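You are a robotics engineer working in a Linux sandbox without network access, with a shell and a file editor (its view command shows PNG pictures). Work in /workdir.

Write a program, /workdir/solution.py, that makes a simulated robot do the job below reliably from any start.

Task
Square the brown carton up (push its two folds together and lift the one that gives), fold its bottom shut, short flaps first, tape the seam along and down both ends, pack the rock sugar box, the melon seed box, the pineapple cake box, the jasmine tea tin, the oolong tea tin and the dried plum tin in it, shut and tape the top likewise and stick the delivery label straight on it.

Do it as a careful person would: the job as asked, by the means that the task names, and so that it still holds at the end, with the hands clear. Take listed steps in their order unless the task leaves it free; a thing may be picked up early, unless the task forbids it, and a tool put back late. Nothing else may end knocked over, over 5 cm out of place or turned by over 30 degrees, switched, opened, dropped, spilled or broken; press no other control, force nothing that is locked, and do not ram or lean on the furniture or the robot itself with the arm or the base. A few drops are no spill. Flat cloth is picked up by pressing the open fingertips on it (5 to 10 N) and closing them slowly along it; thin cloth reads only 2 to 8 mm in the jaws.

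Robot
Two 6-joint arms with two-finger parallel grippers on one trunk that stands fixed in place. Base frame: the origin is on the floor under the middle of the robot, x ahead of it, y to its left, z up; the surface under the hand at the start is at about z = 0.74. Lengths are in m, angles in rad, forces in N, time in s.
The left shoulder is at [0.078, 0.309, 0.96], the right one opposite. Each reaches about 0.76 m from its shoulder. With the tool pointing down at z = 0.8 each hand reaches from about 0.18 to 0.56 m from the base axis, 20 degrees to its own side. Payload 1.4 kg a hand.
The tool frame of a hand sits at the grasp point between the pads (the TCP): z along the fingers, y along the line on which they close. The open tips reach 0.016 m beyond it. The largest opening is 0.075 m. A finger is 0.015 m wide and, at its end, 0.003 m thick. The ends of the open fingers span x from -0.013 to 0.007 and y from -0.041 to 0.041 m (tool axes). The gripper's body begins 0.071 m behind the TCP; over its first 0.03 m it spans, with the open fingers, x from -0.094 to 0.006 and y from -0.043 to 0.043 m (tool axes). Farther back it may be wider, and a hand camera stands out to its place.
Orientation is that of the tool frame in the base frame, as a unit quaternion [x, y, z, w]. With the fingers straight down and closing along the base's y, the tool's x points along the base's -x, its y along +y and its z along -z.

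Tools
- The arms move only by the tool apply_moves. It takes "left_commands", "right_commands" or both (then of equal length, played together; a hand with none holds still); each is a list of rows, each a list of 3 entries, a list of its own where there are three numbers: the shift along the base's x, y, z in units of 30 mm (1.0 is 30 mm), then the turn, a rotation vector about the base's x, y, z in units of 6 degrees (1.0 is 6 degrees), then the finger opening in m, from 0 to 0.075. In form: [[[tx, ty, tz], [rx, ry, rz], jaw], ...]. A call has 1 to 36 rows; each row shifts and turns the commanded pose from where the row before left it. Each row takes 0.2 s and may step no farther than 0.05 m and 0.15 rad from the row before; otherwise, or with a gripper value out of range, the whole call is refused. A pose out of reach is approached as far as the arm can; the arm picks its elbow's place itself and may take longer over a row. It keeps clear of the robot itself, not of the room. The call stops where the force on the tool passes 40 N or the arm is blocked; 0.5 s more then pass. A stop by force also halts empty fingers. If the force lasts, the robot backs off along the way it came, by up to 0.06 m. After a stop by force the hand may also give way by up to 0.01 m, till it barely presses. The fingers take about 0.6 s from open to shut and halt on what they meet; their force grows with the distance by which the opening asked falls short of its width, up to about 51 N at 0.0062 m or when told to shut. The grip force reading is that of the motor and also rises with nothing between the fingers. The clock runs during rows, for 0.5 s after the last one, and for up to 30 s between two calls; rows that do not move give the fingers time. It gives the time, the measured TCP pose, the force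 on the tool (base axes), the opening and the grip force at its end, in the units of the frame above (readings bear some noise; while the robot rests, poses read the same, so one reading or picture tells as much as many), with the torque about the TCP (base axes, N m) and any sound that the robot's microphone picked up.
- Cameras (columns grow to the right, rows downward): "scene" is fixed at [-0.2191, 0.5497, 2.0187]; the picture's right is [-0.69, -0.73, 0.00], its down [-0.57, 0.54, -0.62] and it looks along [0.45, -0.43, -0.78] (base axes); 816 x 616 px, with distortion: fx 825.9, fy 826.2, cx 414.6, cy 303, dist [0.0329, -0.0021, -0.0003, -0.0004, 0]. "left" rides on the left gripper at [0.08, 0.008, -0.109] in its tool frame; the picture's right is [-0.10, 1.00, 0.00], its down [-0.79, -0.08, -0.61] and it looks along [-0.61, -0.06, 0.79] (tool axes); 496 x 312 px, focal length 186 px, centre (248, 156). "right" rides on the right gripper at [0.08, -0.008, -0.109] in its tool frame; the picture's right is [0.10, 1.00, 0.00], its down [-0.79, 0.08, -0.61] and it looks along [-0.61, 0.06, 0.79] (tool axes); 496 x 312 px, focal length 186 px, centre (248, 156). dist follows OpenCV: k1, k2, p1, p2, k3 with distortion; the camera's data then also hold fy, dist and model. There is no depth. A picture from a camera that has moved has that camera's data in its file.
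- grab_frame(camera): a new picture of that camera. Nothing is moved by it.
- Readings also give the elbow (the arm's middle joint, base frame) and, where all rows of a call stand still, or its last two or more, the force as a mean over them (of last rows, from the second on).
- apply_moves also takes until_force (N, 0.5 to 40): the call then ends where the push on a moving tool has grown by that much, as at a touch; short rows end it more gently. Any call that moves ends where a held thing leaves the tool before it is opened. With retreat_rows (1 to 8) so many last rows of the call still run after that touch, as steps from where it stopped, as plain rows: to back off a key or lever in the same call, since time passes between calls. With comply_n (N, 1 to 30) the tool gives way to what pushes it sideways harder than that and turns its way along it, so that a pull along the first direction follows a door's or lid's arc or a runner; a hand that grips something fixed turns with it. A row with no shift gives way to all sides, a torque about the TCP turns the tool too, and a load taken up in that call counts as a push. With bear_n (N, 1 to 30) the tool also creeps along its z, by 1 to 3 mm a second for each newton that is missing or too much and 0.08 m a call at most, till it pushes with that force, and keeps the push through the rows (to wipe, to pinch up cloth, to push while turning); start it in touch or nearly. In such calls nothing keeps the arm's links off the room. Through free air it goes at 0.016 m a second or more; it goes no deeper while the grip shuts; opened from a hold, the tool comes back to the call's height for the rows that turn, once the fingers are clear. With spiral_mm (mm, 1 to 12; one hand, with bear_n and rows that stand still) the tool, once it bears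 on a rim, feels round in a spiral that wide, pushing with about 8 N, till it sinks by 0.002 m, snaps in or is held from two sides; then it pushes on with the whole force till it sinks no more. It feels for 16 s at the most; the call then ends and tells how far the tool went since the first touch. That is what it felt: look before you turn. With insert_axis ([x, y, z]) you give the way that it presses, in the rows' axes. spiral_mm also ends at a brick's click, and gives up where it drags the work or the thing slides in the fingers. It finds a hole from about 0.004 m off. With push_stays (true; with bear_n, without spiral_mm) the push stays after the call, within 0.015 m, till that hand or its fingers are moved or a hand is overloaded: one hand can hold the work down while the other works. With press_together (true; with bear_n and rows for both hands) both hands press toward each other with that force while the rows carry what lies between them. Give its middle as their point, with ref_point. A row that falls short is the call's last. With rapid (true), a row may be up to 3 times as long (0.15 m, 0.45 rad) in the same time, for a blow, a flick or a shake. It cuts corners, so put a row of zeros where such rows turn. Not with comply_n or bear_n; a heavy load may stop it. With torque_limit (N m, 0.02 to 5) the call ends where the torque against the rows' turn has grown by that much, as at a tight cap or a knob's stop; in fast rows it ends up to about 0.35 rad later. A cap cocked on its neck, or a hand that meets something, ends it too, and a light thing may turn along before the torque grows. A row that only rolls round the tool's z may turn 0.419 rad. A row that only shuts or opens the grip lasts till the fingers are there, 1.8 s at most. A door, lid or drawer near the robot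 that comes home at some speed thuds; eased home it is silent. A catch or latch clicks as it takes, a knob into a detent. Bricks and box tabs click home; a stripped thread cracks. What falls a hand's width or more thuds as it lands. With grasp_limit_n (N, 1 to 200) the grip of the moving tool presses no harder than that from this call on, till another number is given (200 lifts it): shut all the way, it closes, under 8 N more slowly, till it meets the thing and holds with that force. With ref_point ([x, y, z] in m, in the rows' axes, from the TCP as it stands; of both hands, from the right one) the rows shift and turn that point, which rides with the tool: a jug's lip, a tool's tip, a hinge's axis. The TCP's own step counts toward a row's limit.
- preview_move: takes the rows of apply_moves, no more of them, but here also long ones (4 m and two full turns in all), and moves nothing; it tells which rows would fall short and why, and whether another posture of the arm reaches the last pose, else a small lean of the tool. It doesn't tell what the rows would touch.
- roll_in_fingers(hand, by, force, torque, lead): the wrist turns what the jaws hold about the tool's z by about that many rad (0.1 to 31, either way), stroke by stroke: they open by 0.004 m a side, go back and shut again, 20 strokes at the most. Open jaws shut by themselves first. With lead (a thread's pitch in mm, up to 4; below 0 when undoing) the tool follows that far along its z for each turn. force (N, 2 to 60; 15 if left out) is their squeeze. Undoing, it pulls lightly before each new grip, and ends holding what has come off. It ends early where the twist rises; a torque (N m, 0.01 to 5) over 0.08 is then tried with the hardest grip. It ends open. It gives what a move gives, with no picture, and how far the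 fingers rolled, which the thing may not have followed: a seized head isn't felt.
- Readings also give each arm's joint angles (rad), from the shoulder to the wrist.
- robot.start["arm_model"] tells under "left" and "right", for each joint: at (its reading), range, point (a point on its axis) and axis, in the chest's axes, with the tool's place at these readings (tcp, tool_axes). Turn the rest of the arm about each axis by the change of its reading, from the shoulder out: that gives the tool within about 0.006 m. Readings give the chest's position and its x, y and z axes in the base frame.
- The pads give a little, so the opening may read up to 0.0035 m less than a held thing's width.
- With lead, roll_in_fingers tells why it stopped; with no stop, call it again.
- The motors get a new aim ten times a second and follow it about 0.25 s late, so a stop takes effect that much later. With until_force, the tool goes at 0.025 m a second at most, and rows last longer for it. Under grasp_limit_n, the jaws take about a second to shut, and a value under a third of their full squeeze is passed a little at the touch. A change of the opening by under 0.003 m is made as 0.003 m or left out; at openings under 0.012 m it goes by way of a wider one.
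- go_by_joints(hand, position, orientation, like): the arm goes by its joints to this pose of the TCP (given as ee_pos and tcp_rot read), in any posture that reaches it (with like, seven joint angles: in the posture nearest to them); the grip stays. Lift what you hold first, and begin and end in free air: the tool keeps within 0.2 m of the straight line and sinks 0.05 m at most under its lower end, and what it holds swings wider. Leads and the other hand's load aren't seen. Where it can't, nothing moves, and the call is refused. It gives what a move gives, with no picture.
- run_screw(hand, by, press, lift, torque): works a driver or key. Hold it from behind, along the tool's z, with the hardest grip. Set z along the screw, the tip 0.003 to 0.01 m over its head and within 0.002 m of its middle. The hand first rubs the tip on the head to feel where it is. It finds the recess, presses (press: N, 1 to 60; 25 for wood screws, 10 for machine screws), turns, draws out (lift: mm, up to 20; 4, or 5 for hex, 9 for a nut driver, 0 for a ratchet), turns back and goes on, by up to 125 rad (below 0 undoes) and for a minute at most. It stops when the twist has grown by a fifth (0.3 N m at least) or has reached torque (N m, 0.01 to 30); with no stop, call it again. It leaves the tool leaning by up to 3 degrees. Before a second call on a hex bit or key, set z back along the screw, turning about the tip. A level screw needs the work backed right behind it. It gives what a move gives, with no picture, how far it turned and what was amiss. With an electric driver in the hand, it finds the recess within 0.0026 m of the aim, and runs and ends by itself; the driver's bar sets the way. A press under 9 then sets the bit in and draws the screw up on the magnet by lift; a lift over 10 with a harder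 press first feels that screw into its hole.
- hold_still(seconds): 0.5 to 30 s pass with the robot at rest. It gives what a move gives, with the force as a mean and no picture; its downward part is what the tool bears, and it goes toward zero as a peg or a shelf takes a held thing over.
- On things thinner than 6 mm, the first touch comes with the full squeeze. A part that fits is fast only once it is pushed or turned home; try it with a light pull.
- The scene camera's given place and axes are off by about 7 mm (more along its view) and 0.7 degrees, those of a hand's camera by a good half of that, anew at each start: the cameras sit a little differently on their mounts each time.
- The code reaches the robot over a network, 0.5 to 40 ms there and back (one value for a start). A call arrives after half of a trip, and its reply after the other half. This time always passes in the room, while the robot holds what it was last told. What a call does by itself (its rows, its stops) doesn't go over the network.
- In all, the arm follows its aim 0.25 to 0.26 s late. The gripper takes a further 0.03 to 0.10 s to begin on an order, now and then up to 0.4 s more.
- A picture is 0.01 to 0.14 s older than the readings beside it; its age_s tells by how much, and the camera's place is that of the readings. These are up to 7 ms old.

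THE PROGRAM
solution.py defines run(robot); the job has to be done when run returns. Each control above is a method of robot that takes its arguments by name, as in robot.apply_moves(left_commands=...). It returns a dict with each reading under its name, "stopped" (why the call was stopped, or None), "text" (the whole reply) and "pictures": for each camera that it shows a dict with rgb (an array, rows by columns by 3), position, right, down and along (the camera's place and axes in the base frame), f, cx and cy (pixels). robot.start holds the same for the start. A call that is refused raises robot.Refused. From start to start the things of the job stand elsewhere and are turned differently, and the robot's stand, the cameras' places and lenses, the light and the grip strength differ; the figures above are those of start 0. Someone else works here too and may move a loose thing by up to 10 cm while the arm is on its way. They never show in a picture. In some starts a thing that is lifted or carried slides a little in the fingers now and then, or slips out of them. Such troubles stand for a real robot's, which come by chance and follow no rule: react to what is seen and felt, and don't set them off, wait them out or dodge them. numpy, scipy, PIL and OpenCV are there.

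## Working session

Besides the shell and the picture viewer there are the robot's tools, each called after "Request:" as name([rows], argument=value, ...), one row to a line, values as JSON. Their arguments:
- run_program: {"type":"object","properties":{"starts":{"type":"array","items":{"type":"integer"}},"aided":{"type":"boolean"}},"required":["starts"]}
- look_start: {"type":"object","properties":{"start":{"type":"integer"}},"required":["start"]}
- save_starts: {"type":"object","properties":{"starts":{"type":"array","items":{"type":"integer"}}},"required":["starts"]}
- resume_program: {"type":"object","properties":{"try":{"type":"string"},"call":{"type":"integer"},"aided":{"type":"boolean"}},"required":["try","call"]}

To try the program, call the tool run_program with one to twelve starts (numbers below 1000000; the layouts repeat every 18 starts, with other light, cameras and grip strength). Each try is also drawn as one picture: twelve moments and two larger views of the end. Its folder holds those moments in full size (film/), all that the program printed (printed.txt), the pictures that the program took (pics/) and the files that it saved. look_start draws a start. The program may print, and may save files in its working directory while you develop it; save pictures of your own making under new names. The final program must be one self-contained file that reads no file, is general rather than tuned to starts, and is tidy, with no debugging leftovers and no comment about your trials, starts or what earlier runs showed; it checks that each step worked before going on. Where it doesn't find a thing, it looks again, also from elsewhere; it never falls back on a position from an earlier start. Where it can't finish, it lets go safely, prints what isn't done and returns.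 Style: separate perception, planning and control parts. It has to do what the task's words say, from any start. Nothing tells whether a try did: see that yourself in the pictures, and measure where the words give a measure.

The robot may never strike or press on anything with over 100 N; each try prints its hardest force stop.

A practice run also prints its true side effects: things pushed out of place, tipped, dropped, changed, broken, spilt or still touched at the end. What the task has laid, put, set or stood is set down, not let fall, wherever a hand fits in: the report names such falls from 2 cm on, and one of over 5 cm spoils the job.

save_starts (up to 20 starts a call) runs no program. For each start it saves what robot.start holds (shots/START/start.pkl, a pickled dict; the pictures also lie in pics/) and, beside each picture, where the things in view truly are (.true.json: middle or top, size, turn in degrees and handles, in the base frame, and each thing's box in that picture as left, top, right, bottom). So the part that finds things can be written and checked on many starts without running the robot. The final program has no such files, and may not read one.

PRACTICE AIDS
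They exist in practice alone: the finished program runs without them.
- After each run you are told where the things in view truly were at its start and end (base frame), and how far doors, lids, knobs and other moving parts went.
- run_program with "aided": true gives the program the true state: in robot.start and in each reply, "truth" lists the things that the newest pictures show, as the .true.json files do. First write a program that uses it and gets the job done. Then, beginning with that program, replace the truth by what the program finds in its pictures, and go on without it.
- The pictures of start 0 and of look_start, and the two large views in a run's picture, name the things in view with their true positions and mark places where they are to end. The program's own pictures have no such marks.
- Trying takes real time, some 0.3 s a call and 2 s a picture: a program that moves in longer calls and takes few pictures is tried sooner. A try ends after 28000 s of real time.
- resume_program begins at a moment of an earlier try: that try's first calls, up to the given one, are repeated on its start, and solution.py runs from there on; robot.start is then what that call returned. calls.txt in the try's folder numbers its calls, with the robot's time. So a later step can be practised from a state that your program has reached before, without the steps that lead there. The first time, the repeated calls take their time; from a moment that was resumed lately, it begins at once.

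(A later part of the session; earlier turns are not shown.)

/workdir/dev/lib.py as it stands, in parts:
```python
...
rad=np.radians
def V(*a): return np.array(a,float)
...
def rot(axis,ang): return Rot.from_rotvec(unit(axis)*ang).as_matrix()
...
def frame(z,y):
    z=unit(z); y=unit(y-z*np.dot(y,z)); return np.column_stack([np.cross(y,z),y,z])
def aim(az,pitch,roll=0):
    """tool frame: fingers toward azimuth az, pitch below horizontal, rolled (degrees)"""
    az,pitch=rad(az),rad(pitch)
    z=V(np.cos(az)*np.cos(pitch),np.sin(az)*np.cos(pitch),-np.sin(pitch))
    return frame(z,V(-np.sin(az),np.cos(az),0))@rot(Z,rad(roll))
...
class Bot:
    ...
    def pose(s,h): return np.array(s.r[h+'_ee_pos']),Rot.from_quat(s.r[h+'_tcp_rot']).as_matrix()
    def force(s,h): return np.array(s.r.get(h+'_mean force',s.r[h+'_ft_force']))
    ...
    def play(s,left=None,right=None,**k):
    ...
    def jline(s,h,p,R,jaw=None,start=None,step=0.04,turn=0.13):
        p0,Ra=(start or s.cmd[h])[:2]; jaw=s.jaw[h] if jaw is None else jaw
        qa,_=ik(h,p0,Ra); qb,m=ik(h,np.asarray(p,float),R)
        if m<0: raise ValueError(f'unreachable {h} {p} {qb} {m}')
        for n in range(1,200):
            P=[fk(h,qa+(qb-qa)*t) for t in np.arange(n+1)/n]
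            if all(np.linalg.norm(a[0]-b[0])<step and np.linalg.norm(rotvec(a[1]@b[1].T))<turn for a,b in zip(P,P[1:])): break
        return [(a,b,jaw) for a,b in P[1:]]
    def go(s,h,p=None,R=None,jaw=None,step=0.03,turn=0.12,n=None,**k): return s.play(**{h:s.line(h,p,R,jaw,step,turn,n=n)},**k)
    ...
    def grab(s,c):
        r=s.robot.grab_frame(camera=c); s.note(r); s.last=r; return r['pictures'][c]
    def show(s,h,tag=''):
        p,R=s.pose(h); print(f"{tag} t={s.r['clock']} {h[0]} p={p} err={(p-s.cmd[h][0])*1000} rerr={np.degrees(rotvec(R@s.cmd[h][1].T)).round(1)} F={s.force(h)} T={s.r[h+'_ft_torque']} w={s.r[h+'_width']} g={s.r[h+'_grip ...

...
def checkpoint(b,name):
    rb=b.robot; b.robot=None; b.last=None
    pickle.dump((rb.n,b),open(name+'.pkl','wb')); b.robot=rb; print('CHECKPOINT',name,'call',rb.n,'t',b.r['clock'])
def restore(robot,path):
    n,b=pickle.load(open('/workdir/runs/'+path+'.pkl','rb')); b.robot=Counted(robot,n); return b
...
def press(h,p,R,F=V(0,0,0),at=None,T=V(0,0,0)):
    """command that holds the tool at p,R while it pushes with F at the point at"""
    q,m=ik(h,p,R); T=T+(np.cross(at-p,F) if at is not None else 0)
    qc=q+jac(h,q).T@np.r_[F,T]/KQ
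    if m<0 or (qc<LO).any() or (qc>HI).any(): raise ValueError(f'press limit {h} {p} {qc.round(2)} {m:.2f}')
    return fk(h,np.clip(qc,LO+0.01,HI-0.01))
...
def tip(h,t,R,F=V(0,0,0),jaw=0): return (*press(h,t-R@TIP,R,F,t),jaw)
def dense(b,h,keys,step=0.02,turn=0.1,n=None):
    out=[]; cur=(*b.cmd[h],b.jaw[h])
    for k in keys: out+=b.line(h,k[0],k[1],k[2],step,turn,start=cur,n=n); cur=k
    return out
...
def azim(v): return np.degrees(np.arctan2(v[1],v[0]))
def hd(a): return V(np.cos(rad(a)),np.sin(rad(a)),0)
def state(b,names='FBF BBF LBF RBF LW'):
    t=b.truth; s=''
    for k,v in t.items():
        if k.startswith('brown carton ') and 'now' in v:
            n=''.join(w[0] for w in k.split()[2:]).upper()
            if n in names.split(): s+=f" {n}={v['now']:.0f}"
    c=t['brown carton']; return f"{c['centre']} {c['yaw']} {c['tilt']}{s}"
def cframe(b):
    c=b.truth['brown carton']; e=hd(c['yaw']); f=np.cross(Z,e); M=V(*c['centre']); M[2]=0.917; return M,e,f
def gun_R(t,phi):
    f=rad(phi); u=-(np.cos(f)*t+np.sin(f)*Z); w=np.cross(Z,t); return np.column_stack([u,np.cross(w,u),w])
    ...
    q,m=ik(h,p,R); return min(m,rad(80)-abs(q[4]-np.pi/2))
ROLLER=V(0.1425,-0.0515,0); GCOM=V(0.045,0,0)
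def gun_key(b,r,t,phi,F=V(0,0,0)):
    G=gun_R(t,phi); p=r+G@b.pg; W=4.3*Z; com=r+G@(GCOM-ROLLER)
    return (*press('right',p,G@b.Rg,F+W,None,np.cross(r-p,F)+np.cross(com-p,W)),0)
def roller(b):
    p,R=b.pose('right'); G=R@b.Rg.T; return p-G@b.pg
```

Request:
resume_program(try="031_start0", call=260, aided=true)

```text
start 0: the program ran to its end; ended at 450 s after 21 calls; force stops 0; side effects: tea carton back bottom is still touched; tea carton front bottom is still touched; picture: runs/032_start0/film.png
truly, at the start (base frame, m): brown carton middle [0.411, -0.158, 0.742], turned -86.0 degrees; rock sugar box middle [0.603, 0.145, 0.758], turned 8.0 degrees; brown carton inside top [0.366, -0.162, 0.818], turned -86.0 degrees; melon seed box middle [0.45, 0.15, 0.759], turned 157.0 degrees; pineapple cake box middle [0.66, -0.007, 0.755], turned -118.0 degrees; jasmine tea tin middle [0.34, 0.171, 0.76], turned -101.0 degrees; oolong tea tin middle [0.47, 0.046, 0.76], turned 104.0 degrees; dried plum tin middle [0.544, 0.015, 0.757], turned -81.0 degrees; delivery label middle [0.629, -0.14, 0.815], turned -90.0 degrees; brown carton front bottom flap middle [0.322, -0.165, 0.742], turned to 0.0 degrees (shut 90.0, open 0.0); brown carton left bottom flap middle [0.324, -0.13, 0.748], turned to 0.0 degrees (shut 90.0, open 0.0); brown carton back bottom flap middle [0.333, -0.314, 0.751], turned to 0.0 degrees (shut 90.0, open 0.0); brown carton left wall middle [0.408, -0.123, 0.748], turned to 2.0 degrees (shut 90.0, open 0.0); brown carton back wall middle [0.422, -0.308, 0.751], turned to 178.0 degrees (shut 90.0, open 0.0); brown carton front top flap middle [0.5, -0.152, 0.742], turned to 0.0 degrees (shut 90.0, open 0.0);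 brown carton left top flap middle [0.493, -0.117, 0.748], turned to 0.0 degrees (shut 90.0, open 0.0)
truly, at the end (base frame, m): brown carton middle [0.38, -0.163, 0.866], turned -63.0 degrees; rock sugar box middle [0.603, 0.145, 0.758], turned 8.0 degrees; brown carton inside top [0.449, -0.128, 0.911], turned -63.0 degrees; melon seed box middle [0.449, 0.151, 0.759], turned 155.0 degrees; pineapple cake box middle [0.66, -0.007, 0.755], turned -118.0 degrees; jasmine tea tin middle [0.34, 0.171, 0.76], turned -101.0 degrees; oolong tea tin middle [0.482, 0.103, 0.76], turned 111.0 degrees; dried plum tin middle [0.58, 0.035, 0.757], turned -88.0 degrees; delivery label middle [0.629, -0.14, 0.815], turned -90.0 degrees; brown carton back bottom flap middle [0.484, -0.111, 0.917], turned to 90.3 degrees (shut 90.0, open 0.0); brown carton front bottom flap middle [0.414, -0.145, 0.917], turned to 90.3 degrees (shut 90.0, open 0.0); brown carton left bottom flap middle [0.416, -0.062, 0.911], turned to 93.9 degrees (shut 90.0, open 0.0); brown carton right bottom flap middle [0.482, -0.194, 0.913], turned to 90.1 degrees (shut 90.0, open 0.0); brown carton back wall middle [0.518, -0.093, 0.866], turned to 90.2 degrees (shut 90.0, open 0.0); brown carton left wall middle [0.399, -0.028, 0.866], turned to 89.7 degrees (shut 90.0, open 0.0); brown carton right wall middle [0.5, -0.228, 0.866], turned to 89.8 degrees (shut 90.0, open 0.0)
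truly, parts that move: brown carton front bottom flap turns from 90 (shut) to 0 (open) degrees: 0 at the start, 0 to 90.3 on the way, 90.3 at the end; brown carton left bottom flap turns from 90 (shut) to 0 (open) degrees: 0 at the start, 0 to 94 on the way, 93.9 at the end; brown carton back bottom flap turns from 90 (shut) to 0 (open) degrees: 0 at the start, 0 to 90.3 on the way, 90.3 at the end; brown carton left wall turns from 90 (shut) to 0 (open) degrees: 2 at the start, 2 to 90.8 on the way, 89.7 at the end; brown carton back wall turns from 90 (shut) to 0 (open) degrees: 178 at the start, 89.2 to 178 on the way, 90.2 at the end; brown carton front top flap turns from 90 (shut) to 0 (open) degrees: 0 at the start, 0 to 0 on the way, 0 at the end; brown carton left top flap turns from 90 (shut) to 0 (open) degrees: 0 at the start, 0 to 0.2 on the way, 0.2 at the end; brown carton right bottom flap turns from 90 (shut) to 0 (open) degrees: 85.3 at the start, 85.3 to 90.1 on the way, 90.1 at the end
 t=431.9 r p=[ 0.397  -0.6261  0.7661] err=[ 3.5323 -4.4569  4.3   ] rerr=[-1.  -0.9 -0.2] F=[-0.18 -0.31  0.89] T=[0.11, -0.01, -0.03] w=0.0219 g=51.1
{'name': 'red tape gun', 'centre': [0.43, -0.593, 0.769], 'size': [0.307, 0.125, 0.058], 'yaw': 17.0, 'tilt': 1, 'foot_top_z': [0.74, 0.799], 'handles': [[0.346, -0.637, 0.769]]}
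   ! 433.7 stopped in row 7 (right hand): the held thing left the tool; the commanded pose is now the measured one []
[ 0.0254 -0.0087  0.028 ] [ 0.15 -0.5  -0.2 ] [0.06, 0.02, 0.01] {'name': 'red tape gun', 'centre': [0.398, -0.578, 0.769], 'size': [0.307, 0.125, 0.058], 'yaw': 18.0, 'tilt': 0, 'foot_top_z': [0.74, 0.798], 'handles': [[0.315, -0.624, 0.769]]}
[-1.1  0.5 15.6] [0.38, -0.163, 0.866] -63.0 90 FBF=90 LBF=94 BBF=90 LW=90 RBF=90
CHECKPOINT a call 281 t 450.0
```

```bash
cd /workdir; ls runs/032_start0/pics; python3 dev/mont.py runs/032_start0/pics/*.png -c 2 -k 350,100,846,412 -g 1.5; cat runs/005_start3/solution.py; cat runs/005_start3/printed.txt | cut -c1-250
```

```text
320_right.json
320_right.png
321_scene.json
321_scene.png
326_scene.json
326_scene.png
327_left.json
327_left.png
333_scene.json
333_scene.png
334_left.json
334_left.png
import sys; sys.path.insert(0,'/workdir/dev')
from lib import *
def gun_R(t,phi):
    f=rad(phi); u=-(np.cos(f)*t+np.sin(f)*Z); w=np.cross(Z,t); return np.column_stack([u,np.cross(w,u),w])
def run(robot):
    b=Bot(Counted(robot))
    c=V(0.462,-0.637,0.769); a=rad(30); u=V(np.cos(a),np.sin(a),0); v=np.cross(Z,u)
    G=np.column_stack([u,v,Z]); roller=c+0.1425*u-0.0515*v
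    p=c-0.04*u-0.017*v; p[2]=0.762; R=frame(-Z,-v)
    b.jgo('right',V(0.35,-0.55,0.93),aim(-40,90))
    b.jgo('right',p+0.07*Z,R,jaw=0.06)
    b.go('right',p,step=0.015)
    b.go('right',jaw=0,n=5)
    pg,Rg=G.T@(b.pose('right')[0]-roller),G.T@b.pose('right')[1]
    b.go('right',p+0.1*Z,step=0.015)
    b.jgo('right',V(0.4,-0.5,0.95),R)
    log=[]
    def rec():
        b.go('right',n=2); b.grab('scene'); g=b.truth['red tape gun']
        log.append((b.r,b.cmd['right'],g)); 
    rec()
    for r0,az,phi in [((0.5,-0.33,0.87),107,70),((0.5,-0.33,0.87),107,100),((0.5,-0.33,0.87),107,30),((0.5,-0.1,0.9),107,30),((0.5,-0.1,0.9),107,100),((0.45,-0.1,0.9),140,100),((0.45,-0.1,0.9),140,40),((0.4,-0.1,0.9),160,60),((0.5,-0.2,0.9),80,60),((0.55,-0.3,0.9),60,60),((0.5,-0.33,0.87),107,70)]:
        G=gun_R(V(np.cos(rad(az)),np.sin(rad(az)),0),phi)
        b.jgo('right',V(*r0)+G@pg,G@Rg); rec()
    pickle.dump((pg,Rg,log),open('log.pkl','wb'))
    b.pg,b.Rg=pg,Rg
    b.jgo('left',*view_pose(V(0.48,-0.25,0.78),-100,55,0.3,off=15))
    b.grab('left')
    b.go('right',n=1)
    checkpoint(b,'a')
   ! 11.6 None ['right hand out of reach, approached as far as the arm can: row 7 (row 7: joint 4 at its end (1 is at the shoulder); short by 0.007 m and 0.0 rad)']
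  unreachable left [ 0.4977 -0.1498  0.9294] [ 0.7179  1.2209  0.2402  1.3332  1.0576 -0.9354] -0.6882594885263305
CHECKPOINT a call 44 t 56.8
```

View /workdir/v/a.png

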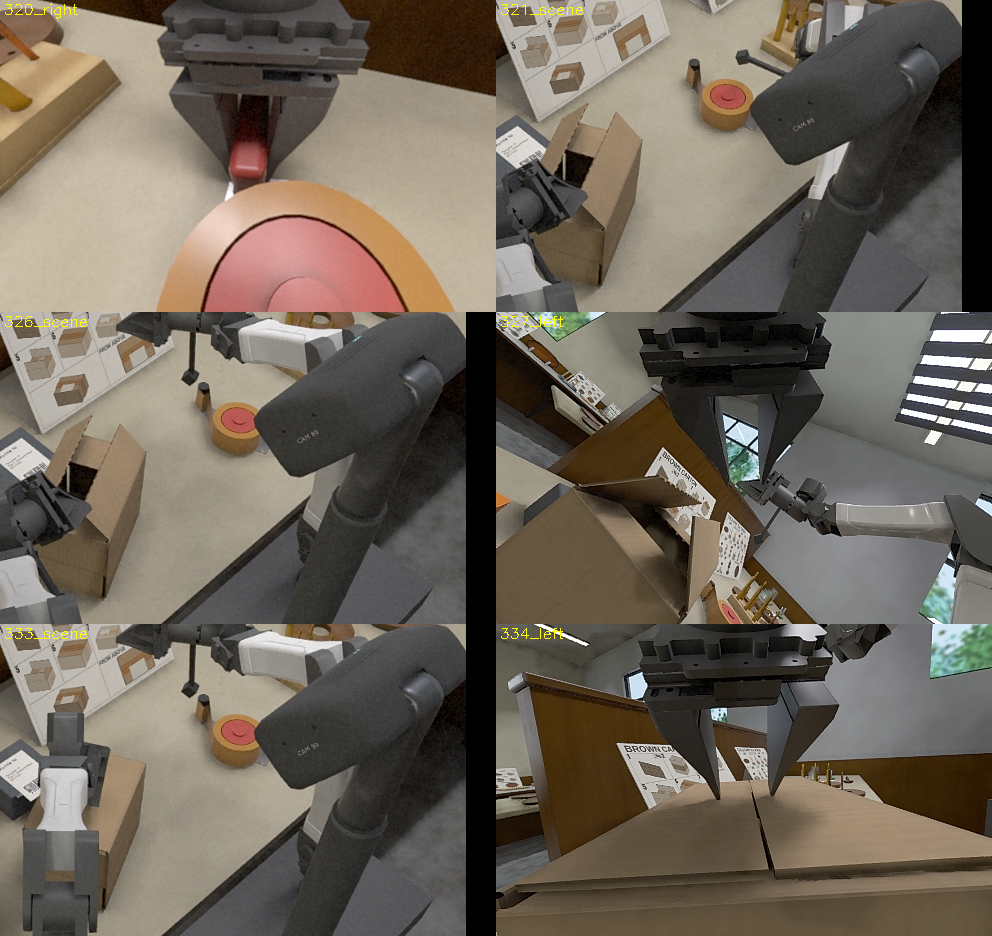

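```bash
cd /workdir/dev; cat > t6.py <<'E'
from lib import *
pg,Rg,log=pickle.load(open('/workdir/runs/005_start3/log.pkl','rb'))
print(pg,Rg)
A=[];y=[]
for r,cmd,g in log:
    R=Rot.from_quat(r['right_tcp_rot']).as_matrix(); F=np.array(r['right_ft_force']); T=np.array(r['right_ft_torque'])
    G=R@Rg.T; Fg=G.T@V(0,0,-4.3); A.append(-np.array([[0,-Fg[2],Fg[1]],[Fg[2],0,-Fg[0]],[-Fg[1],Fg[0],0]])); y.append(G.T@T)
    print(F,T,r['right_width'])
c=np.linalg.lstsq(np.vstack(A),np.concatenate(y),rcond=None)[0]; print('com from tcp',c,'gun frame',c+pg+V(0.1425,-0.0515,0))
E
python3 t6.py
```

```text
[-0.1821  0.0352 -0.0026] [[ 1.      0.0022 -0.0023]
 [ 0.0023 -1.      0.0068]
 [-0.0023 -0.0068 -1.    ]]
[-1.1 -0.3 -5.4] [-0.22  0.22 -0.03] 0.0218
[-0.2  0.  -4.3] [ 0.19  0.08 -0.02] 0.0218
[-0.2  0.2 -3.8] [ 0.   -0.01 -0.01] 0.0218
[ 0.   0.7 -3.6] [0.29 0.13 0.03] 0.0218
[-0.4 -1.3 -4.3] [0.27 0.1  0.03] 0.0218
[ 0.1  0.8 -3.5] [ 0.02 -0.01 -0.05] 0.0218
[-0.1  0.2 -3.9] [0.   0.07 0.  ] 0.0218
[ 1.2 -0.1 -3.8] [0.14 0.26 0.  ] 0.0218
[-0.7 -0.4 -4.2] [ 0.04  0.17 -0.02] 0.0218
[-0.9 -0.3 -3.7] [ 0.21  0.   -0.02] 0.0218
[-0.4 -0.7 -4.6] [ 0.21 -0.12  0.01] 0.0218
[ 0.5  0.7 -3.8] [ 0.15  0.03 -0.01] 0.0218
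com from tcp [ 0.0685  0.0212 -0.0121] gun frame [ 0.0289  0.0048 -0.0147]
```

```bash
cd /workdir; sed -i 's/GCOM=V(0.045,0,0)/GCOM=V(0.03,0.005,-0.01)/' dev/lib.py; cat > solution.py <<'E'
import sys; sys.path.insert(0,'/workdir/dev')
from lib import *
def run(robot):
    b=restore(robot,'031_start0/a'); h='right'
    c=V(0.433,-0.603,0.769); u=hd(5); v=np.cross(Z,u); G=c-0.046*u-0.017*v; G[2]=0.757
    a=5; u=hd(18); v=np.cross(Z,u)
    R=frame(-Z*np.cos(rad(a))+u*np.sin(rad(a)),-v)
    b.play(right=b.jline(h,G+0.09*Z-0.02*u,R,0.06)); b.go(h,G+0.04*Z); b.go(h,G+0.01*Z); b.go(h,G-0.02*Z,until_force=4); b.show(h); b.go(h,b.pose(h)[0],R,n=2); b.go(h,jaw=0,n=4); b.show(h); b.grab('right'); b.grab('scene'); g=b.truth.get('red tape gun'); print(g)
    u=hd(g['yaw']); v=np.cross(Z,u); G,R=b.pose(h)
    Gm=np.column_stack([u,v,Z]); b.Rg=Gm.T@R; b.pg=Gm.T@(G-V(*g['centre']))-ROLLER; print(b.pg)
    b.play(right=dense(b,h,[(*press(h,G+z*Z,R,4.3*Z,G+0.07*u),0) for z in (0.01,0.05)],n=4)); b.show(h); b.grab('right')
    M,e,f=cframe(b); t=-e; C=M+0.076*f+0.004*Z
    r=C-(0.112+0.011+0.04)*t-0.045*Z
    b.play(right=b.jline(h,*gun_key(b,r-0.06*t+0.05*Z,t,100))); b.play(right=dense(b,h,[gun_key(b,r,t,100)])); b.go(h,n=2)
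    b.grab('right'); print(roller(b)-r,b.force(h),b.r['right_ft_torque'],b.truth.get('red tape gun'))
    S=M+0.076*f-0.0*e; R=aim(azim(e),45); h='left'
    b.play(left=b.jline(h,*tip(h,S+0.08*Z,aim(azim(e),38),jaw=0.075)))
    for z,F,j in ((0.045,0,.075),(0.035,3,.065),(0.02,8,.05),(0,10,.05)):
        b.play(left=dense(b,h,[tip(h,S+z*Z,R,-F*Z,jaw=j)],n=4))
    print(b.force(h),state(b))
    b.grab('scene'); b.grab('left'); b.go('right',n=1); b.C=C; b.t=t; print(b.truth.get('red tape gun')); checkpoint(b,'a')
E
```

```text
(no output)
```

Request:
resume_program(try="031_start0", call=260, aided=true)

```text
start 0: the program ran to its end; ended at 452 s after 22 calls; force stops 0; side effects: tea carton back bottom is still touched; tea carton front bottom is still touched; tp gun is still touched; picture: runs/033_start0/film.png
truly, at the start (base frame, m): brown carton middle [0.411, -0.158, 0.742], turned -86.0 degrees; rock sugar box middle [0.603, 0.145, 0.758], turned 8.0 degrees; brown carton inside top [0.366, -0.162, 0.818], turned -86.0 degrees; melon seed box middle [0.45, 0.15, 0.759], turned 157.0 degrees; pineapple cake box middle [0.66, -0.007, 0.755], turned -118.0 degrees; jasmine tea tin middle [0.34, 0.171, 0.76], turned -101.0 degrees; oolong tea tin middle [0.47, 0.046, 0.76], turned 104.0 degrees; dried plum tin middle [0.544, 0.015, 0.757], turned -81.0 degrees; delivery label middle [0.629, -0.14, 0.815], turned -90.0 degrees; brown carton front bottom flap middle [0.322, -0.165, 0.742], turned to 0.0 degrees (shut 90.0, open 0.0); brown carton left bottom flap middle [0.324, -0.13, 0.748], turned to 0.0 degrees (shut 90.0, open 0.0); brown carton back bottom flap middle [0.333, -0.314, 0.751], turned to 0.0 degrees (shut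 90.0, open 0.0); brown carton left wall middle [0.408, -0.123, 0.748], turned to 2.0 degrees (shut 90.0, open 0.0); brown carton back wall middle [0.422, -0.308, 0.751], turned to 178.0 degrees (shut 90.0, open 0.0); brown carton front top flap middle [0.5, -0.152, 0.742], turned to 0.0 degrees (shut 90.0, open 0.0); brown carton left top flap middle [0.493, -0.117, 0.748], turned to 0.0 degrees (shut 90.0, open 0.0)
truly, at the end (base frame, m): brown carton middle [0.38, -0.163, 0.866], turned -63.0 degrees; rock sugar box middle [0.603, 0.145, 0.758], turned 8.0 degrees; brown carton inside top [0.448, -0.128, 0.911], turned -63.0 degrees; melon seed box middle [0.449, 0.151, 0.759], turned 155.0 degrees; pineapple cake box middle [0.66, -0.007, 0.755], turned -118.0 degrees; jasmine tea tin middle [0.34, 0.171, 0.76], turned -101.0 degrees; oolong tea tin middle [0.482, 0.103, 0.76], turned 111.0 degrees; dried plum tin middle [0.58, 0.035, 0.757], turned -88.0 degrees; delivery label middle [0.629, -0.14, 0.815], turned -90.0 degrees; brown carton back bottom flap middle [0.483, -0.111, 0.917], turned to 90.3 degrees (shut 90.0, open 0.0); brown carton front bottom flap middle [0.414, -0.145, 0.917], turned to 90.1 degrees (shut 90.0, open 0.0); brown carton left bottom flap middle [0.415, -0.062, 0.911], turned to 93.9 degrees (shut 90.0, open 0.0); red tape gun middle [0.554, -0.338, 1.005], turned 128.0 degrees; brown carton back wall middle [0.517, -0.094, 0.866], turned to 90.3 degrees (shut 90.0, open 0.0); brown carton left wall middle [0.398, -0.028, 0.866], turned to 89.7 degrees (shut 90.0, open 0.0); brown carton right wall middle [0.499, -0.228, 0.866], turned to 89.7 degrees (shut 90.0, open 0.0)
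truly, parts that move: brown carton front bottom flap turns from 90 (shut) to 0 (open) degrees: 0 at the start, 0 to 90.1 on the way, 90.1 at the end; brown carton left bottom flap turns from 90 (shut) to 0 (open) degrees: 0 at the start, 0 to 93.9 on the way, 93.9 at the end; brown carton back bottom flap turns from 90 (shut) to 0 (open) degrees: 0 at the start, 0 to 90.3 on the way, 90.3 at the end; brown carton left wall turns from 90 (shut) to 0 (open) degrees: 2 at the start, 2 to 89.7 on the way, 89.7 at the end; brown carton back wall turns from 90 (shut) to 0 (open) degrees: 178 at the start, 90.3 to 178 on the way, 90.3 at the end; brown carton front top flap turns from 90 (shut) to 0 (open) degrees: 0 at the start, 0 to 0 on the way, 0 at the end; brown carton left top flap turns from 90 (shut) to 0 (open) degrees: 0 at the start, 0 to 0.2 on the way, 0.2 at the end; brown carton right bottom flap turns from 90 (shut) to 0 (open) degrees: 86.3 at the start, 86.3 to 90 on the way, 90 at the end
   ! 430.7 stopped in row 2 (right hand): the force on the tool changed by as much as was asked; the commanded pose now lies on the row's line, as far along as the tool got []
 t=430.7 r p=[ 0.3908 -0.6246  0.7611] err=[0. 0. 0.] rerr=[0. 0. 0.] F=[ 0.1 -0.1  0.2] T=[-0.01, 0.02, 0.01] w=0.0596 g=0.1
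 t=433.3 r p=[ 0.3901 -0.6268  0.7609] err=[-0.7 -2.2 -0.2] rerr=[-0.7  0.4 -0.3] F=[-0.54  0.19  0.19] T=[-0.01, 0.03, 0.02] w=0.0218 g=51.2
{'name': 'red tape gun', 'centre': [0.429, -0.592, 0.769], 'size': [0.307, 0.125, 0.058], 'yaw': 18.0, 'tilt': 0, 'foot_top_z': [0.74, 0.798], 'handles': [[0.345, -0.637, 0.769]]}
[-0.1902  0.0304 -0.0081]
 t=435.4 r p=[ 0.3909 -0.6259  0.8062] err=[-13.9139   6.1386 -23.472 ] rerr=[ 1.2  4.4 -0.4] F=[-0.8  0.5 -4.5] T=[-0.14, 0.23, -0.01] w=0.0218 g=50.4
[ 0.004  -0.0004  0.0002] [ 0.49 -0.23 -4.  ] [0.02, -0.03, 0.0] {'name': 'red tape gun', 'centre': [0.554, -0.339, 1.005], 'size': [0.307, 0.125, 0.058], 'yaw': 128.0, 'tilt': 88, 'foot_top_z': [0.841, 1.168], 'handles': [[0.558, -0.338, 1.1]]}
[ 0.5  0.1 11.1] [0.38, -0.163, 0.866] -63.0 90 FBF=90 LBF=94 BBF=90 LW=90 RBF=90
{'name': 'red tape gun', 'centre': [0.554, -0.338, 1.005], 'size': [0.307, 0.125, 0.058], 'yaw': 128.0, 'tilt': 88, 'foot_top_z': [0.841, 1.168], 'handles': [[0.558, -0.337, 1.1]]}
CHECKPOINT a call 282 t 451.7
```

```bash
cd /workdir; python3 dev/mont.py $(ls runs/033_start0/pics/*.png) -c 3 -k 280,60,776,372 -g 1.5
```

```text
(no output)
```

View /workdir/v/a.png

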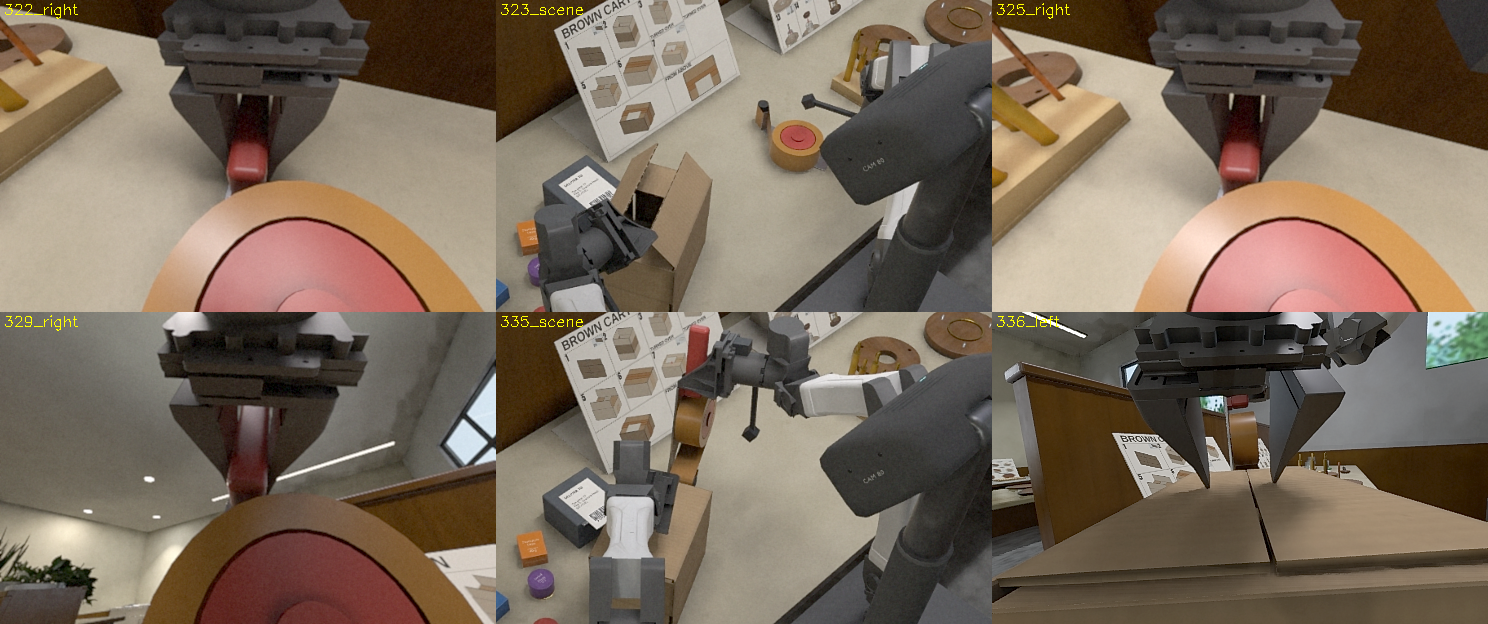

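```bash
cd /workdir
cat > solution.py <<'E'
import sys; sys.path.insert(0,'/workdir/dev')
from lib import *
def run(robot):
    b=restore(robot,'033_start0/a'); h='right'; C=b.C; t=b.t; C[2]=0.919
    def st(x,z,phi,Ft,Fz,pic=0,n=4):
        b.play(right=dense(b,h,[gun_key(b,C+x*t+z*Z,t,phi,Ft*t-Fz*Z)],n=n)); b.go(h,n=1)
        r=roller(b)-C; F=b.force(h)+4.3*Z
        print(f'{x:.3f} {z:.3f} {phi}: r {r@t:.3f} {r[2]:.3f} F {F@t:.1f} {F[2]:.1f}',state(b,'FBF BBF'),{k:v for k,v in b.r.items() if 'sound' in k})
        if pic: b.grab('scene'); b.grab('left')
    st(-0.135,-0.05,100,0,0); st(-0.1245,-0.05,100,2,0); st(-0.1245,-0.05,100,4,0)
    st(-0.1245,-0.025,100,4,0); st(-0.1245,0,100,4,0,1); st(-0.121,0.008,95,3,3); st(-0.1135,0.011,90,1,5)
    st(-0.09,0.011,85,1,6); st(-0.06,0.011,80,1,6,1)
    b.go(h,n=1); checkpoint(b,'a')
    st(-0.06,0.04,80,0,0,1)
E
```

```text
(no output)
```

Request:
resume_program(try="033_start0", call=282, aided=true)

```text
start 0: the program ran to its end; ended at 473 s after 27 calls; force stops 0; side effects: tea carton back bottom is still touched; tea carton front bottom is still touched; tp gun is still touched; picture: runs/034_start0/film.png
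truly, at the start (base frame, m): brown carton middle [0.411, -0.158, 0.742], turned -86.0 degrees; rock sugar box middle [0.603, 0.145, 0.758], turned 8.0 degrees; brown carton inside top [0.366, -0.162, 0.818], turned -86.0 degrees; melon seed box middle [0.45, 0.15, 0.759], turned 157.0 degrees; pineapple cake box middle [0.66, -0.007, 0.755], turned -118.0 degrees; jasmine tea tin middle [0.34, 0.171, 0.76], turned -101.0 degrees; oolong tea tin middle [0.47, 0.046, 0.76], turned 104.0 degrees; dried plum tin middle [0.544, 0.015, 0.757], turned -81.0 degrees; delivery label middle [0.629, -0.14, 0.815], turned -90.0 degrees; brown carton front bottom flap middle [0.322, -0.165, 0.742], turned to 0.0 degrees (shut 90.0, open 0.0); brown carton left bottom flap middle [0.324, -0.13, 0.748], turned to 0.0 degrees (shut 90.0, open 0.0); brown carton back bottom flap middle [0.333, -0.314, 0.751], turned to 0.0 degrees (shut 90.0, open 0.0); brown carton left wall middle [0.408, -0.123, 0.748], turned to 2.0 degrees (shut 90.0, open 0.0); brown carton back wall middle [0.422, -0.308, 0.751], turned to 178.0 degrees (shut 90.0, open 0.0); brown carton front top flap middle [0.5, -0.152, 0.742], turned to 0.0 degrees (shut 90.0, open 0.0); brown carton left top flap middle [0.493, -0.117, 0.748], turned to 0.0 degrees (shut 90.0, open 0.0)
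truly, at the end (base frame, m): brown carton middle [0.355, -0.11, 0.866], turned -71.0 degrees; rock sugar box middle [0.603, 0.145, 0.758], turned 8.0 degrees; brown carton inside top [0.427, -0.085, 0.911], turned -71.0 degrees; melon seed box middle [0.449, 0.151, 0.759], turned 155.0 degrees; pineapple cake box middle [0.66, -0.007, 0.755], turned -118.0 degrees; jasmine tea tin middle [0.34, 0.171, 0.76], turned -101.0 degrees; oolong tea tin middle [0.482, 0.103, 0.76], turned 111.0 degrees; dried plum tin middle [0.58, 0.035, 0.757], turned -88.0 degrees; delivery label middle [0.629, -0.14, 0.815], turned -90.0 degrees; brown carton back bottom flap middle [0.465, -0.077, 0.917], turned to 90.3 degrees (shut 90.0, open 0.0); brown carton right bottom flap middle [0.453, -0.157, 0.913], turned to 90.0 degrees (shut 90.0, open 0.0); brown carton front bottom flap middle [0.391, -0.098, 0.917], turned to 90.2 degrees (shut 90.0, open 0.0); red tape gun middle [0.479, -0.205, 1.102], turned -79.0 degrees; brown carton back wall middle [0.501, -0.064, 0.866], turned to 91.7 degrees (shut 90.0, open 0.0); brown carton right wall middle [0.464, -0.193, 0.866], turned to 88.3 degrees (shut 90.0, open 0.0); brown carton left bottom flap middle [0.403, -0.018, 0.911], turned to 93.9 degrees (shut 90.0, open 0.0)
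truly, parts that move: brown carton front bottom flap turns from 90 (shut) to 0 (open) degrees: 0 at the start, 0 to 90.2 on the way, 90.2 at the end; brown carton left bottom flap turns from 90 (shut) to 0 (open) degrees: 0 at the start, 0 to 93.9 on the way, 93.9 at the end; brown carton back bottom flap turns from 90 (shut) to 0 (open) degrees: 0 at the start, 0 to 90.3 on the way, 90.3 at the end; brown carton left wall turns from 90 (shut) to 0 (open) degrees: 2 at the start, 2 to 89.7 on the way, 88.3 at the end; brown carton back wall turns from 90 (shut) to 0 (open) degrees: 178 at the start, 90.3 to 178 on the way, 91.7 at the end; brown carton front top flap turns from 90 (shut) to 0 (open) degrees: 0 at the start, 0 to 0 on the way, 0 at the end; brown carton left top flap turns from 90 (shut) to 0 (open) degrees: 0 at the start, 0 to 0.2 on the way, 0.2 at the end; brown carton right bottom flap turns from 90 (shut) to 0 (open) degrees: 86.3 at the start, 86.3 to 90 on the way, 90 at the end
-0.135 -0.050 100: r -0.136 -0.051 F -0.3 0.2 [0.38, -0.163, 0.866] -63.0 90 FBF=90 BBF=90 {}
-0.124 -0.050 100: r -0.130 -0.049 F -3.3 0.4 [0.38, -0.163, 0.866] -63.0 90 FBF=90 BBF=90 {}
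   ! 457.0 None ['heard: rip']
-0.124 -0.050 100: r -0.126 -0.049 F -4.1 0.1 [0.378, -0.159, 0.866] -63.0 90 FBF=90 BBF=90 {}
   ! 459.1 None ['heard: rip']
-0.124 -0.025 100: r -0.126 -0.029 F -4.1 -0.5 [0.378, -0.159, 0.866] -63.0 90 FBF=90 BBF=90 {}
   ! 461.1 None ['heard: rip']
-0.124 0.000 100: r -0.125 -0.004 F -4.1 -0.7 [0.378, -0.159, 0.866] -63.0 90 FBF=90 BBF=90 {}
   ! 463.1 None ['heard: rip']
-0.121 0.008 95: r -0.125 0.001 F -3.6 1.8 [0.378, -0.159, 0.866] -63.0 90 FBF=90 BBF=90 {}
-0.114 0.011 90: r -0.127 -0.019 F -3.2 1.0 [0.378, -0.159, 0.866] -63.0 90 FBF=90 BBF=90 {}
-0.090 0.011 85: r -0.109 -0.025 F -4.0 0.6 [0.368, -0.142, 0.866] -66.0 90 FBF=90 BBF=90 {}
-0.060 0.011 80: r -0.076 -0.033 F -3.9 0.9 [0.355, -0.11, 0.866] -71.0 90 FBF=90 BBF=90 {}
CHECKPOINT a call 305 t 470.6
-0.060 0.040 80: r -0.062 0.038 F -0.3 -0.4 [0.355, -0.11, 0.866] -71.0 90 FBF=90 BBF=90 {}
```

```bash
cd /workdir; python3 dev/mont.py $(ls runs/034_start0/pics/*scene.png runs/034_start0/pics/*left.png -U) -c 3 -k 280,60,776,372 -g 1.5
```

```text
(no output)
```

View /workdir/v/a.png

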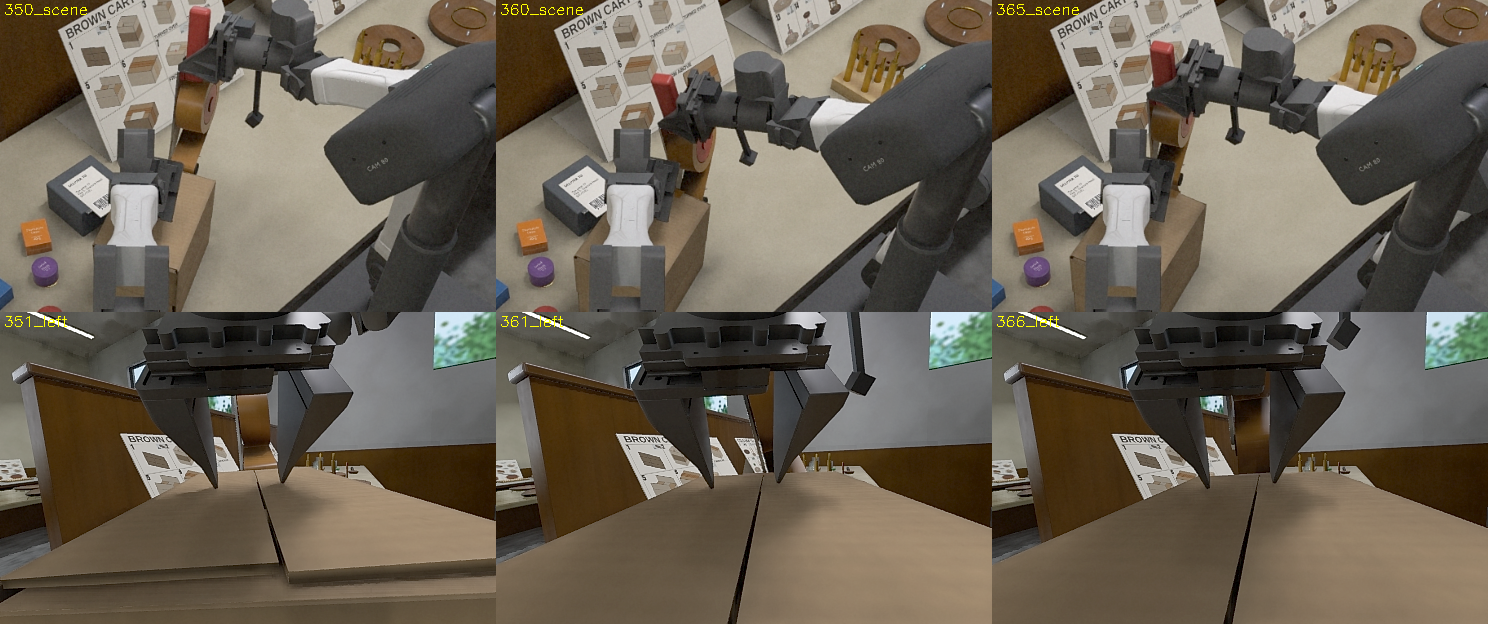

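```bash
cd /workdir
cat > solution.py <<'E'
import sys; sys.path.insert(0,'/workdir/dev')
from lib import *
def run(robot):
    b=restore(robot,'030_start0/a'); h='left'
    M,e,f=cframe(b)
    H=M; ax=-e
    R=aim(azim(e),22); G=H-0.085*e+0.052*Z
    b.play(left=b.jline(h,G-0.06*e+0.05*Z,R,0.04)); b.go(h,G-0.05*e+0.02*Z); b.go(h,G); b.go(h,jaw=0,n=4)
    Q=rot(Z,rad(-45-azim(e))); C=M+0.076*f; C2=V(0.42,-0.17,0.917)
    G=C2+Q@(G-C); H=C2+Q@(H-C); R=Q@R; ax=Q@ax
    b.go(h,G+0.002*Z,R,step=0.01,turn=0.05); b.go(h,G,n=2)
    b.play(left=dense(b,h,[(*press(h,H+rot(ax,rad(be))@(G-H),rot(ax,rad(be))@R,-6*Z,H,tau*ax),0) for be,tau in ((0,0),(10,0.3),(20,0.45),(35,0.4),(50,0.3),(65,0.28),(75,0.25))],n=4))
    b.robot.hold_still(seconds=4)
    Q=rot(ax,rad(45)); b.go(h,H+Q@(G-H),Q@R,n=6); b.go(h,jaw=0.025,n=3)
    b.go(h,b.cmd[h][0]-0.06*e+0.01*Z,step=0.015); print(state(b))
    b.go(h,b.cmd[h][0]+0.07*Z)
    h='right'
    c=V(0.433,-0.603,0.769); u=hd(5); v=np.cross(Z,u); G=c-0.046*u-0.017*v; G[2]=0.757
    a=12; u=hd(16); v=np.cross(Z,u)
    R=frame(-Z*np.cos(rad(a))+u*np.sin(rad(a)),-v)
    b.play(right=b.jline(h,G+0.09*Z-0.02*u,R,0.06)); b.go(h,G+0.04*Z); b.go(h,G+0.01*Z); b.go(h,G-0.02*Z,until_force=4); b.go(h,b.pose(h)[0],R,n=2); b.go(h,jaw=0,n=4); b.grab('scene'); g=b.truth.get('red tape gun')
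    u=hd(g['yaw']); v=np.cross(Z,u); G,R=b.pose(h)
    Gm=np.column_stack([u,v,Z]); b.Rg=Gm.T@R; b.pg=Gm.T@(G-V(*g['centre']))-ROLLER; print(b.pg)
    b.play(right=dense(b,h,[(*press(h,G+z*Z,R,4.3*Z,G+0.07*u),0) for z in (0.01,0.05)],n=4))
    M,e,f=cframe(b); t=-e; C=M+0.076*f; C[2]=0.919
    r=C-0.15*t-0.045*Z
    b.play(right=b.jline(h,*gun_key(b,r-0.08*f+0.1*Z,t,100))); b.play(right=dense(b,h,[gun_key(b,r,t,100)])); b.go(h,n=2)
    S=M+0.076*f+0.01*t; R=aim(azim(e),42); h='left'
    b.play(left=b.jline(h,*tip(h,S+0.08*Z,aim(azim(e),35),jaw=0.075)))
    b.play(left=dense(b,h,[tip(h,S+z*Z,R,-F*Z,jaw=j) for z,F,j in ((0.045,0,.075),(0.035,3,.065),(0.02,8,.05),(0,10,.05))],n=4))
    print(b.force(h),state(b))
    b.grab('scene'); b.go('right',n=1); b.C=C; b.t=t; g=b.truth.get('red tape gun'); print(g,V(*g['centre'])-(roller(b)-gun_R(t,100)@ROLLER)); checkpoint(b,'a')
    h='right'
    def st(x,z,phi,Ft,Fz,pic=0,n=4):
        b.play(right=dense(b,h,[gun_key(b,C+x*t+z*Z,t,phi,Ft*t-Fz*Z)],n=n))
        r=roller(b)-C; F=b.force(h)+4.3*Z
        print(f'{x:.3f} {z:.3f} {phi}: r {r@t:.3f} {r[2]:.3f} F {F@t:.1f} {F[2]:.1f}',state(b,'FBF BBF'))
        if pic: b.grab('scene'); b.grab('left')
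    st(-0.135,-0.05,100,0,0); st(-0.1245,-0.05,100,2,0)
    st(-0.1245,0,100,2,0,n=6); st(-0.122,0.02,95,0,0); st(-0.10,0.018,90,0,0)
    st(-0.10,0.011,85,0,6); st(-0.05,0.011,80,1,8,1)
    b.go(h,n=1); checkpoint(b,'b')
    b.go('left',*b.pose('left'),n=4); b.go('left',b.cmd['left'][0]+0.05*Z+0.03*t); print(state(b))
    R=aim(azim(e)-45,45); S=C+0.066*f+0.02*t
    b.play(left=dense(b,'left',[tip('left',S+0.04*Z,R),tip('left',S,R,-8*Z)],n=8))
    st(0.03,0.011,70,1,6); st(0.10,0.011,55,1,6,1); b.go(h,n=1); checkpoint(b,'c')
E
```

```text
(no output)
```

Request:
resume_program(try="030_start0", call=241, aided=true)

```text
start 0: the program ran to its end; ended at 469 s after 45 calls; force stops 0; side effects: tea carton back bottom is still touched; tp gun is still touched; picture: runs/035_start0/film.png
truly, at the start (base frame, m): brown carton middle [0.411, -0.158, 0.742], turned -86.0 degrees; rock sugar box middle [0.603, 0.145, 0.758], turned 8.0 degrees; brown carton inside top [0.366, -0.162, 0.818], turned -86.0 degrees; melon seed box middle [0.45, 0.15, 0.759], turned 157.0 degrees; pineapple cake box middle [0.66, -0.007, 0.755], turned -118.0 degrees; jasmine tea tin middle [0.34, 0.171, 0.76], turned -101.0 degrees; oolong tea tin middle [0.47, 0.046, 0.76], turned 104.0 degrees; dried plum tin middle [0.544, 0.015, 0.757], turned -81.0 degrees; delivery label middle [0.629, -0.14, 0.815], turned -90.0 degrees; brown carton front bottom flap middle [0.322, -0.165, 0.742], turned to 0.0 degrees (shut 90.0, open 0.0); brown carton left bottom flap middle [0.324, -0.13, 0.748], turned to 0.0 degrees (shut 90.0, open 0.0); brown carton back bottom flap middle [0.333, -0.314, 0.751], turned to 0.0 degrees (shut 90.0, open 0.0); brown carton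 left wall middle [0.408, -0.123, 0.748], turned to 2.0 degrees (shut 90.0, open 0.0); brown carton back wall middle [0.422, -0.308, 0.751], turned to 178.0 degrees (shut 90.0, open 0.0); brown carton front top flap middle [0.5, -0.152, 0.742], turned to 0.0 degrees (shut 90.0, open 0.0); brown carton left top flap middle [0.493, -0.117, 0.748], turned to 0.0 degrees (shut 90.0, open 0.0)
truly, at the end (base frame, m): brown carton middle [0.35, -0.028, 0.866], turned -88.0 degrees; rock sugar box middle [0.603, 0.145, 0.758], turned 8.0 degrees; brown carton inside top [0.428, -0.026, 0.909], turned -88.0 degrees; melon seed box middle [0.449, 0.151, 0.759], turned 155.0 degrees; pineapple cake box middle [0.66, -0.007, 0.755], turned -118.0 degrees; jasmine tea tin middle [0.34, 0.171, 0.76], turned -101.0 degrees; oolong tea tin middle [0.488, 0.109, 0.76], turned 117.0 degrees; dried plum tin middle [0.58, 0.035, 0.757], turned -88.0 degrees; delivery label middle [0.629, -0.14, 0.815], turned -90.0 degrees; brown carton right bottom flap middle [0.431, -0.103, 0.911], turned to 90.7 degrees (shut 90.0, open 0.0); brown carton back bottom flap middle [0.466, -0.031, 0.914], turned to 90.3 degrees (shut 90.0, open 0.0); brown carton front bottom flap middle [0.379, -0.028, 0.943], turned to 45.6 degrees (shut 90.0, open 0.0); red tape gun middle [0.301, -0.084, 0.999], turned -62.0 degrees; brown carton right wall middle [0.43, -0.141, 0.864], turned to 87.4 degrees (shut 90.0, open 0.0); brown carton back wall middle [0.503, -0.03, 0.862], turned to 92.6 degrees (shut 90.0, open 0.0); brown carton left bottom flap middle [0.424, 0.044, 0.909], turned to 93.6 degrees (shut 90.0, open 0.0)
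truly, parts that move: brown carton front bottom flap turns from 90 (shut) to 0 (open) degrees: 0 at the start, 0 to 76.2 on the way, 45.6 at the end; brown carton left bottom flap turns from 90 (shut) to 0 (open) degrees: 0 at the start, 0 to 94 on the way, 93.6 at the end; brown carton back bottom flap turns from 90 (shut) to 0 (open) degrees: 0 at the start, 0 to 90.4 on the way, 90.3 at the end; brown carton left wall turns from 90 (shut) to 0 (open) degrees: 2 at the start, 2 to 90.7 on the way, 87.9 at the end; brown carton back wall turns from 90 (shut) to 0 (open) degrees: 178 at the start, 89.3 to 178 on the way, 92.6 at the end; brown carton front top flap turns from 90 (shut) to 0 (open) degrees: 0 at the start, 0 to 0 on the way, 0 at the end; brown carton left top flap turns from 90 (shut) to 0 (open) degrees: 0 at the start, 0 to 0.2 on the way, 0.2 at the end; brown carton right bottom flap turns from 90 (shut) to 0 (open) degrees: 85.3 at the start, 85.3 to 91.3 on the way, 90.7 at the end
[0.378, -0.22, 0.866] -43.0 90 FBF=42 LBF=94 BBF=41 LW=89 RBF=87
   ! 428.6 stopped in row 2 (right hand): the force on the tool changed by as much as was asked; the commanded pose now lies on the row's line, as far along as the tool got []
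[-0.1933  0.03   -0.0062]
   ! 448.7 stopped in row 16 (left hand): the arm was blocked (hand on something outside); the commanded pose is now the measured one []
[1.  0.1 2.6] [0.379, -0.221, 0.866] -43.0 90 FBF=66 LBF=94 BBF=69 LW=90 RBF=88
{'name': 'red tape gun', 'centre': [0.583, -0.318, 0.98], 'size': [0.307, 0.125, 0.058], 'yaw': 149.0, 'tilt': 86, 'foot_top_z': [0.814, 1.146], 'handles': [[0.592, -0.318, 1.075]]} [ 0.0014 -0.0009 -0.0107]
CHECKPOINT a call 268 t 449.4
-0.135 -0.050 100: r -0.135 -0.070 F -1.2 0.9 [0.379, -0.221, 0.866] -43.0 90 FBF=65 BBF=69
-0.124 -0.050 100: r -0.123 -0.073 F -3.8 -0.4 [0.371, -0.213, 0.866] -44.0 90 FBF=66 BBF=69
-0.124 0.000 100: r -0.123 -0.028 F -1.0 -1.3 [0.371, -0.213, 0.866] -44.0 90 FBF=66 BBF=69
-0.122 0.020 95: r -0.125 -0.001 F -1.5 0.5 [0.371, -0.213, 0.866] -44.0 90 FBF=66 BBF=69
-0.100 0.018 90: r -0.124 0.000 F -2.6 0.3 [0.371, -0.213, 0.866] -44.0 90 FBF=66 BBF=69
-0.100 0.011 85: r -0.100 -0.041 F -3.6 1.6 [0.353, -0.194, 0.866] -46.0 90 FBF=66 BBF=69
-0.050 0.011 80: r -0.083 -0.041 F -7.1 1.9 [0.347, -0.186, 0.866] -48.0 90 FBF=66 BBF=69
CHECKPOINT b call 278 t 459.8
[0.299, -0.119, 0.866] -58.0 90 FBF=51 LBF=94 BBF=50 LW=88 RBF=88
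0.030 0.011 70: r 0.044 -0.061 F -4.1 2.6 [0.343, -0.038, 0.866] -84.0 92 FBF=46 BBF=90
0.100 0.011 55: r 0.122 -0.060 F 0.8 1.4 [0.35, -0.028, 0.866] -88.0 92 FBF=46 BBF=90
CHECKPOINT c call 286 t 469.1
```

```bash
cd /workdir; python3 dev/mont.py $(ls runs/035_start0/pics/*.png | tail -5) -c 3 -k 230,120,726,432 -g 1.5
```

```text
(no output)
```

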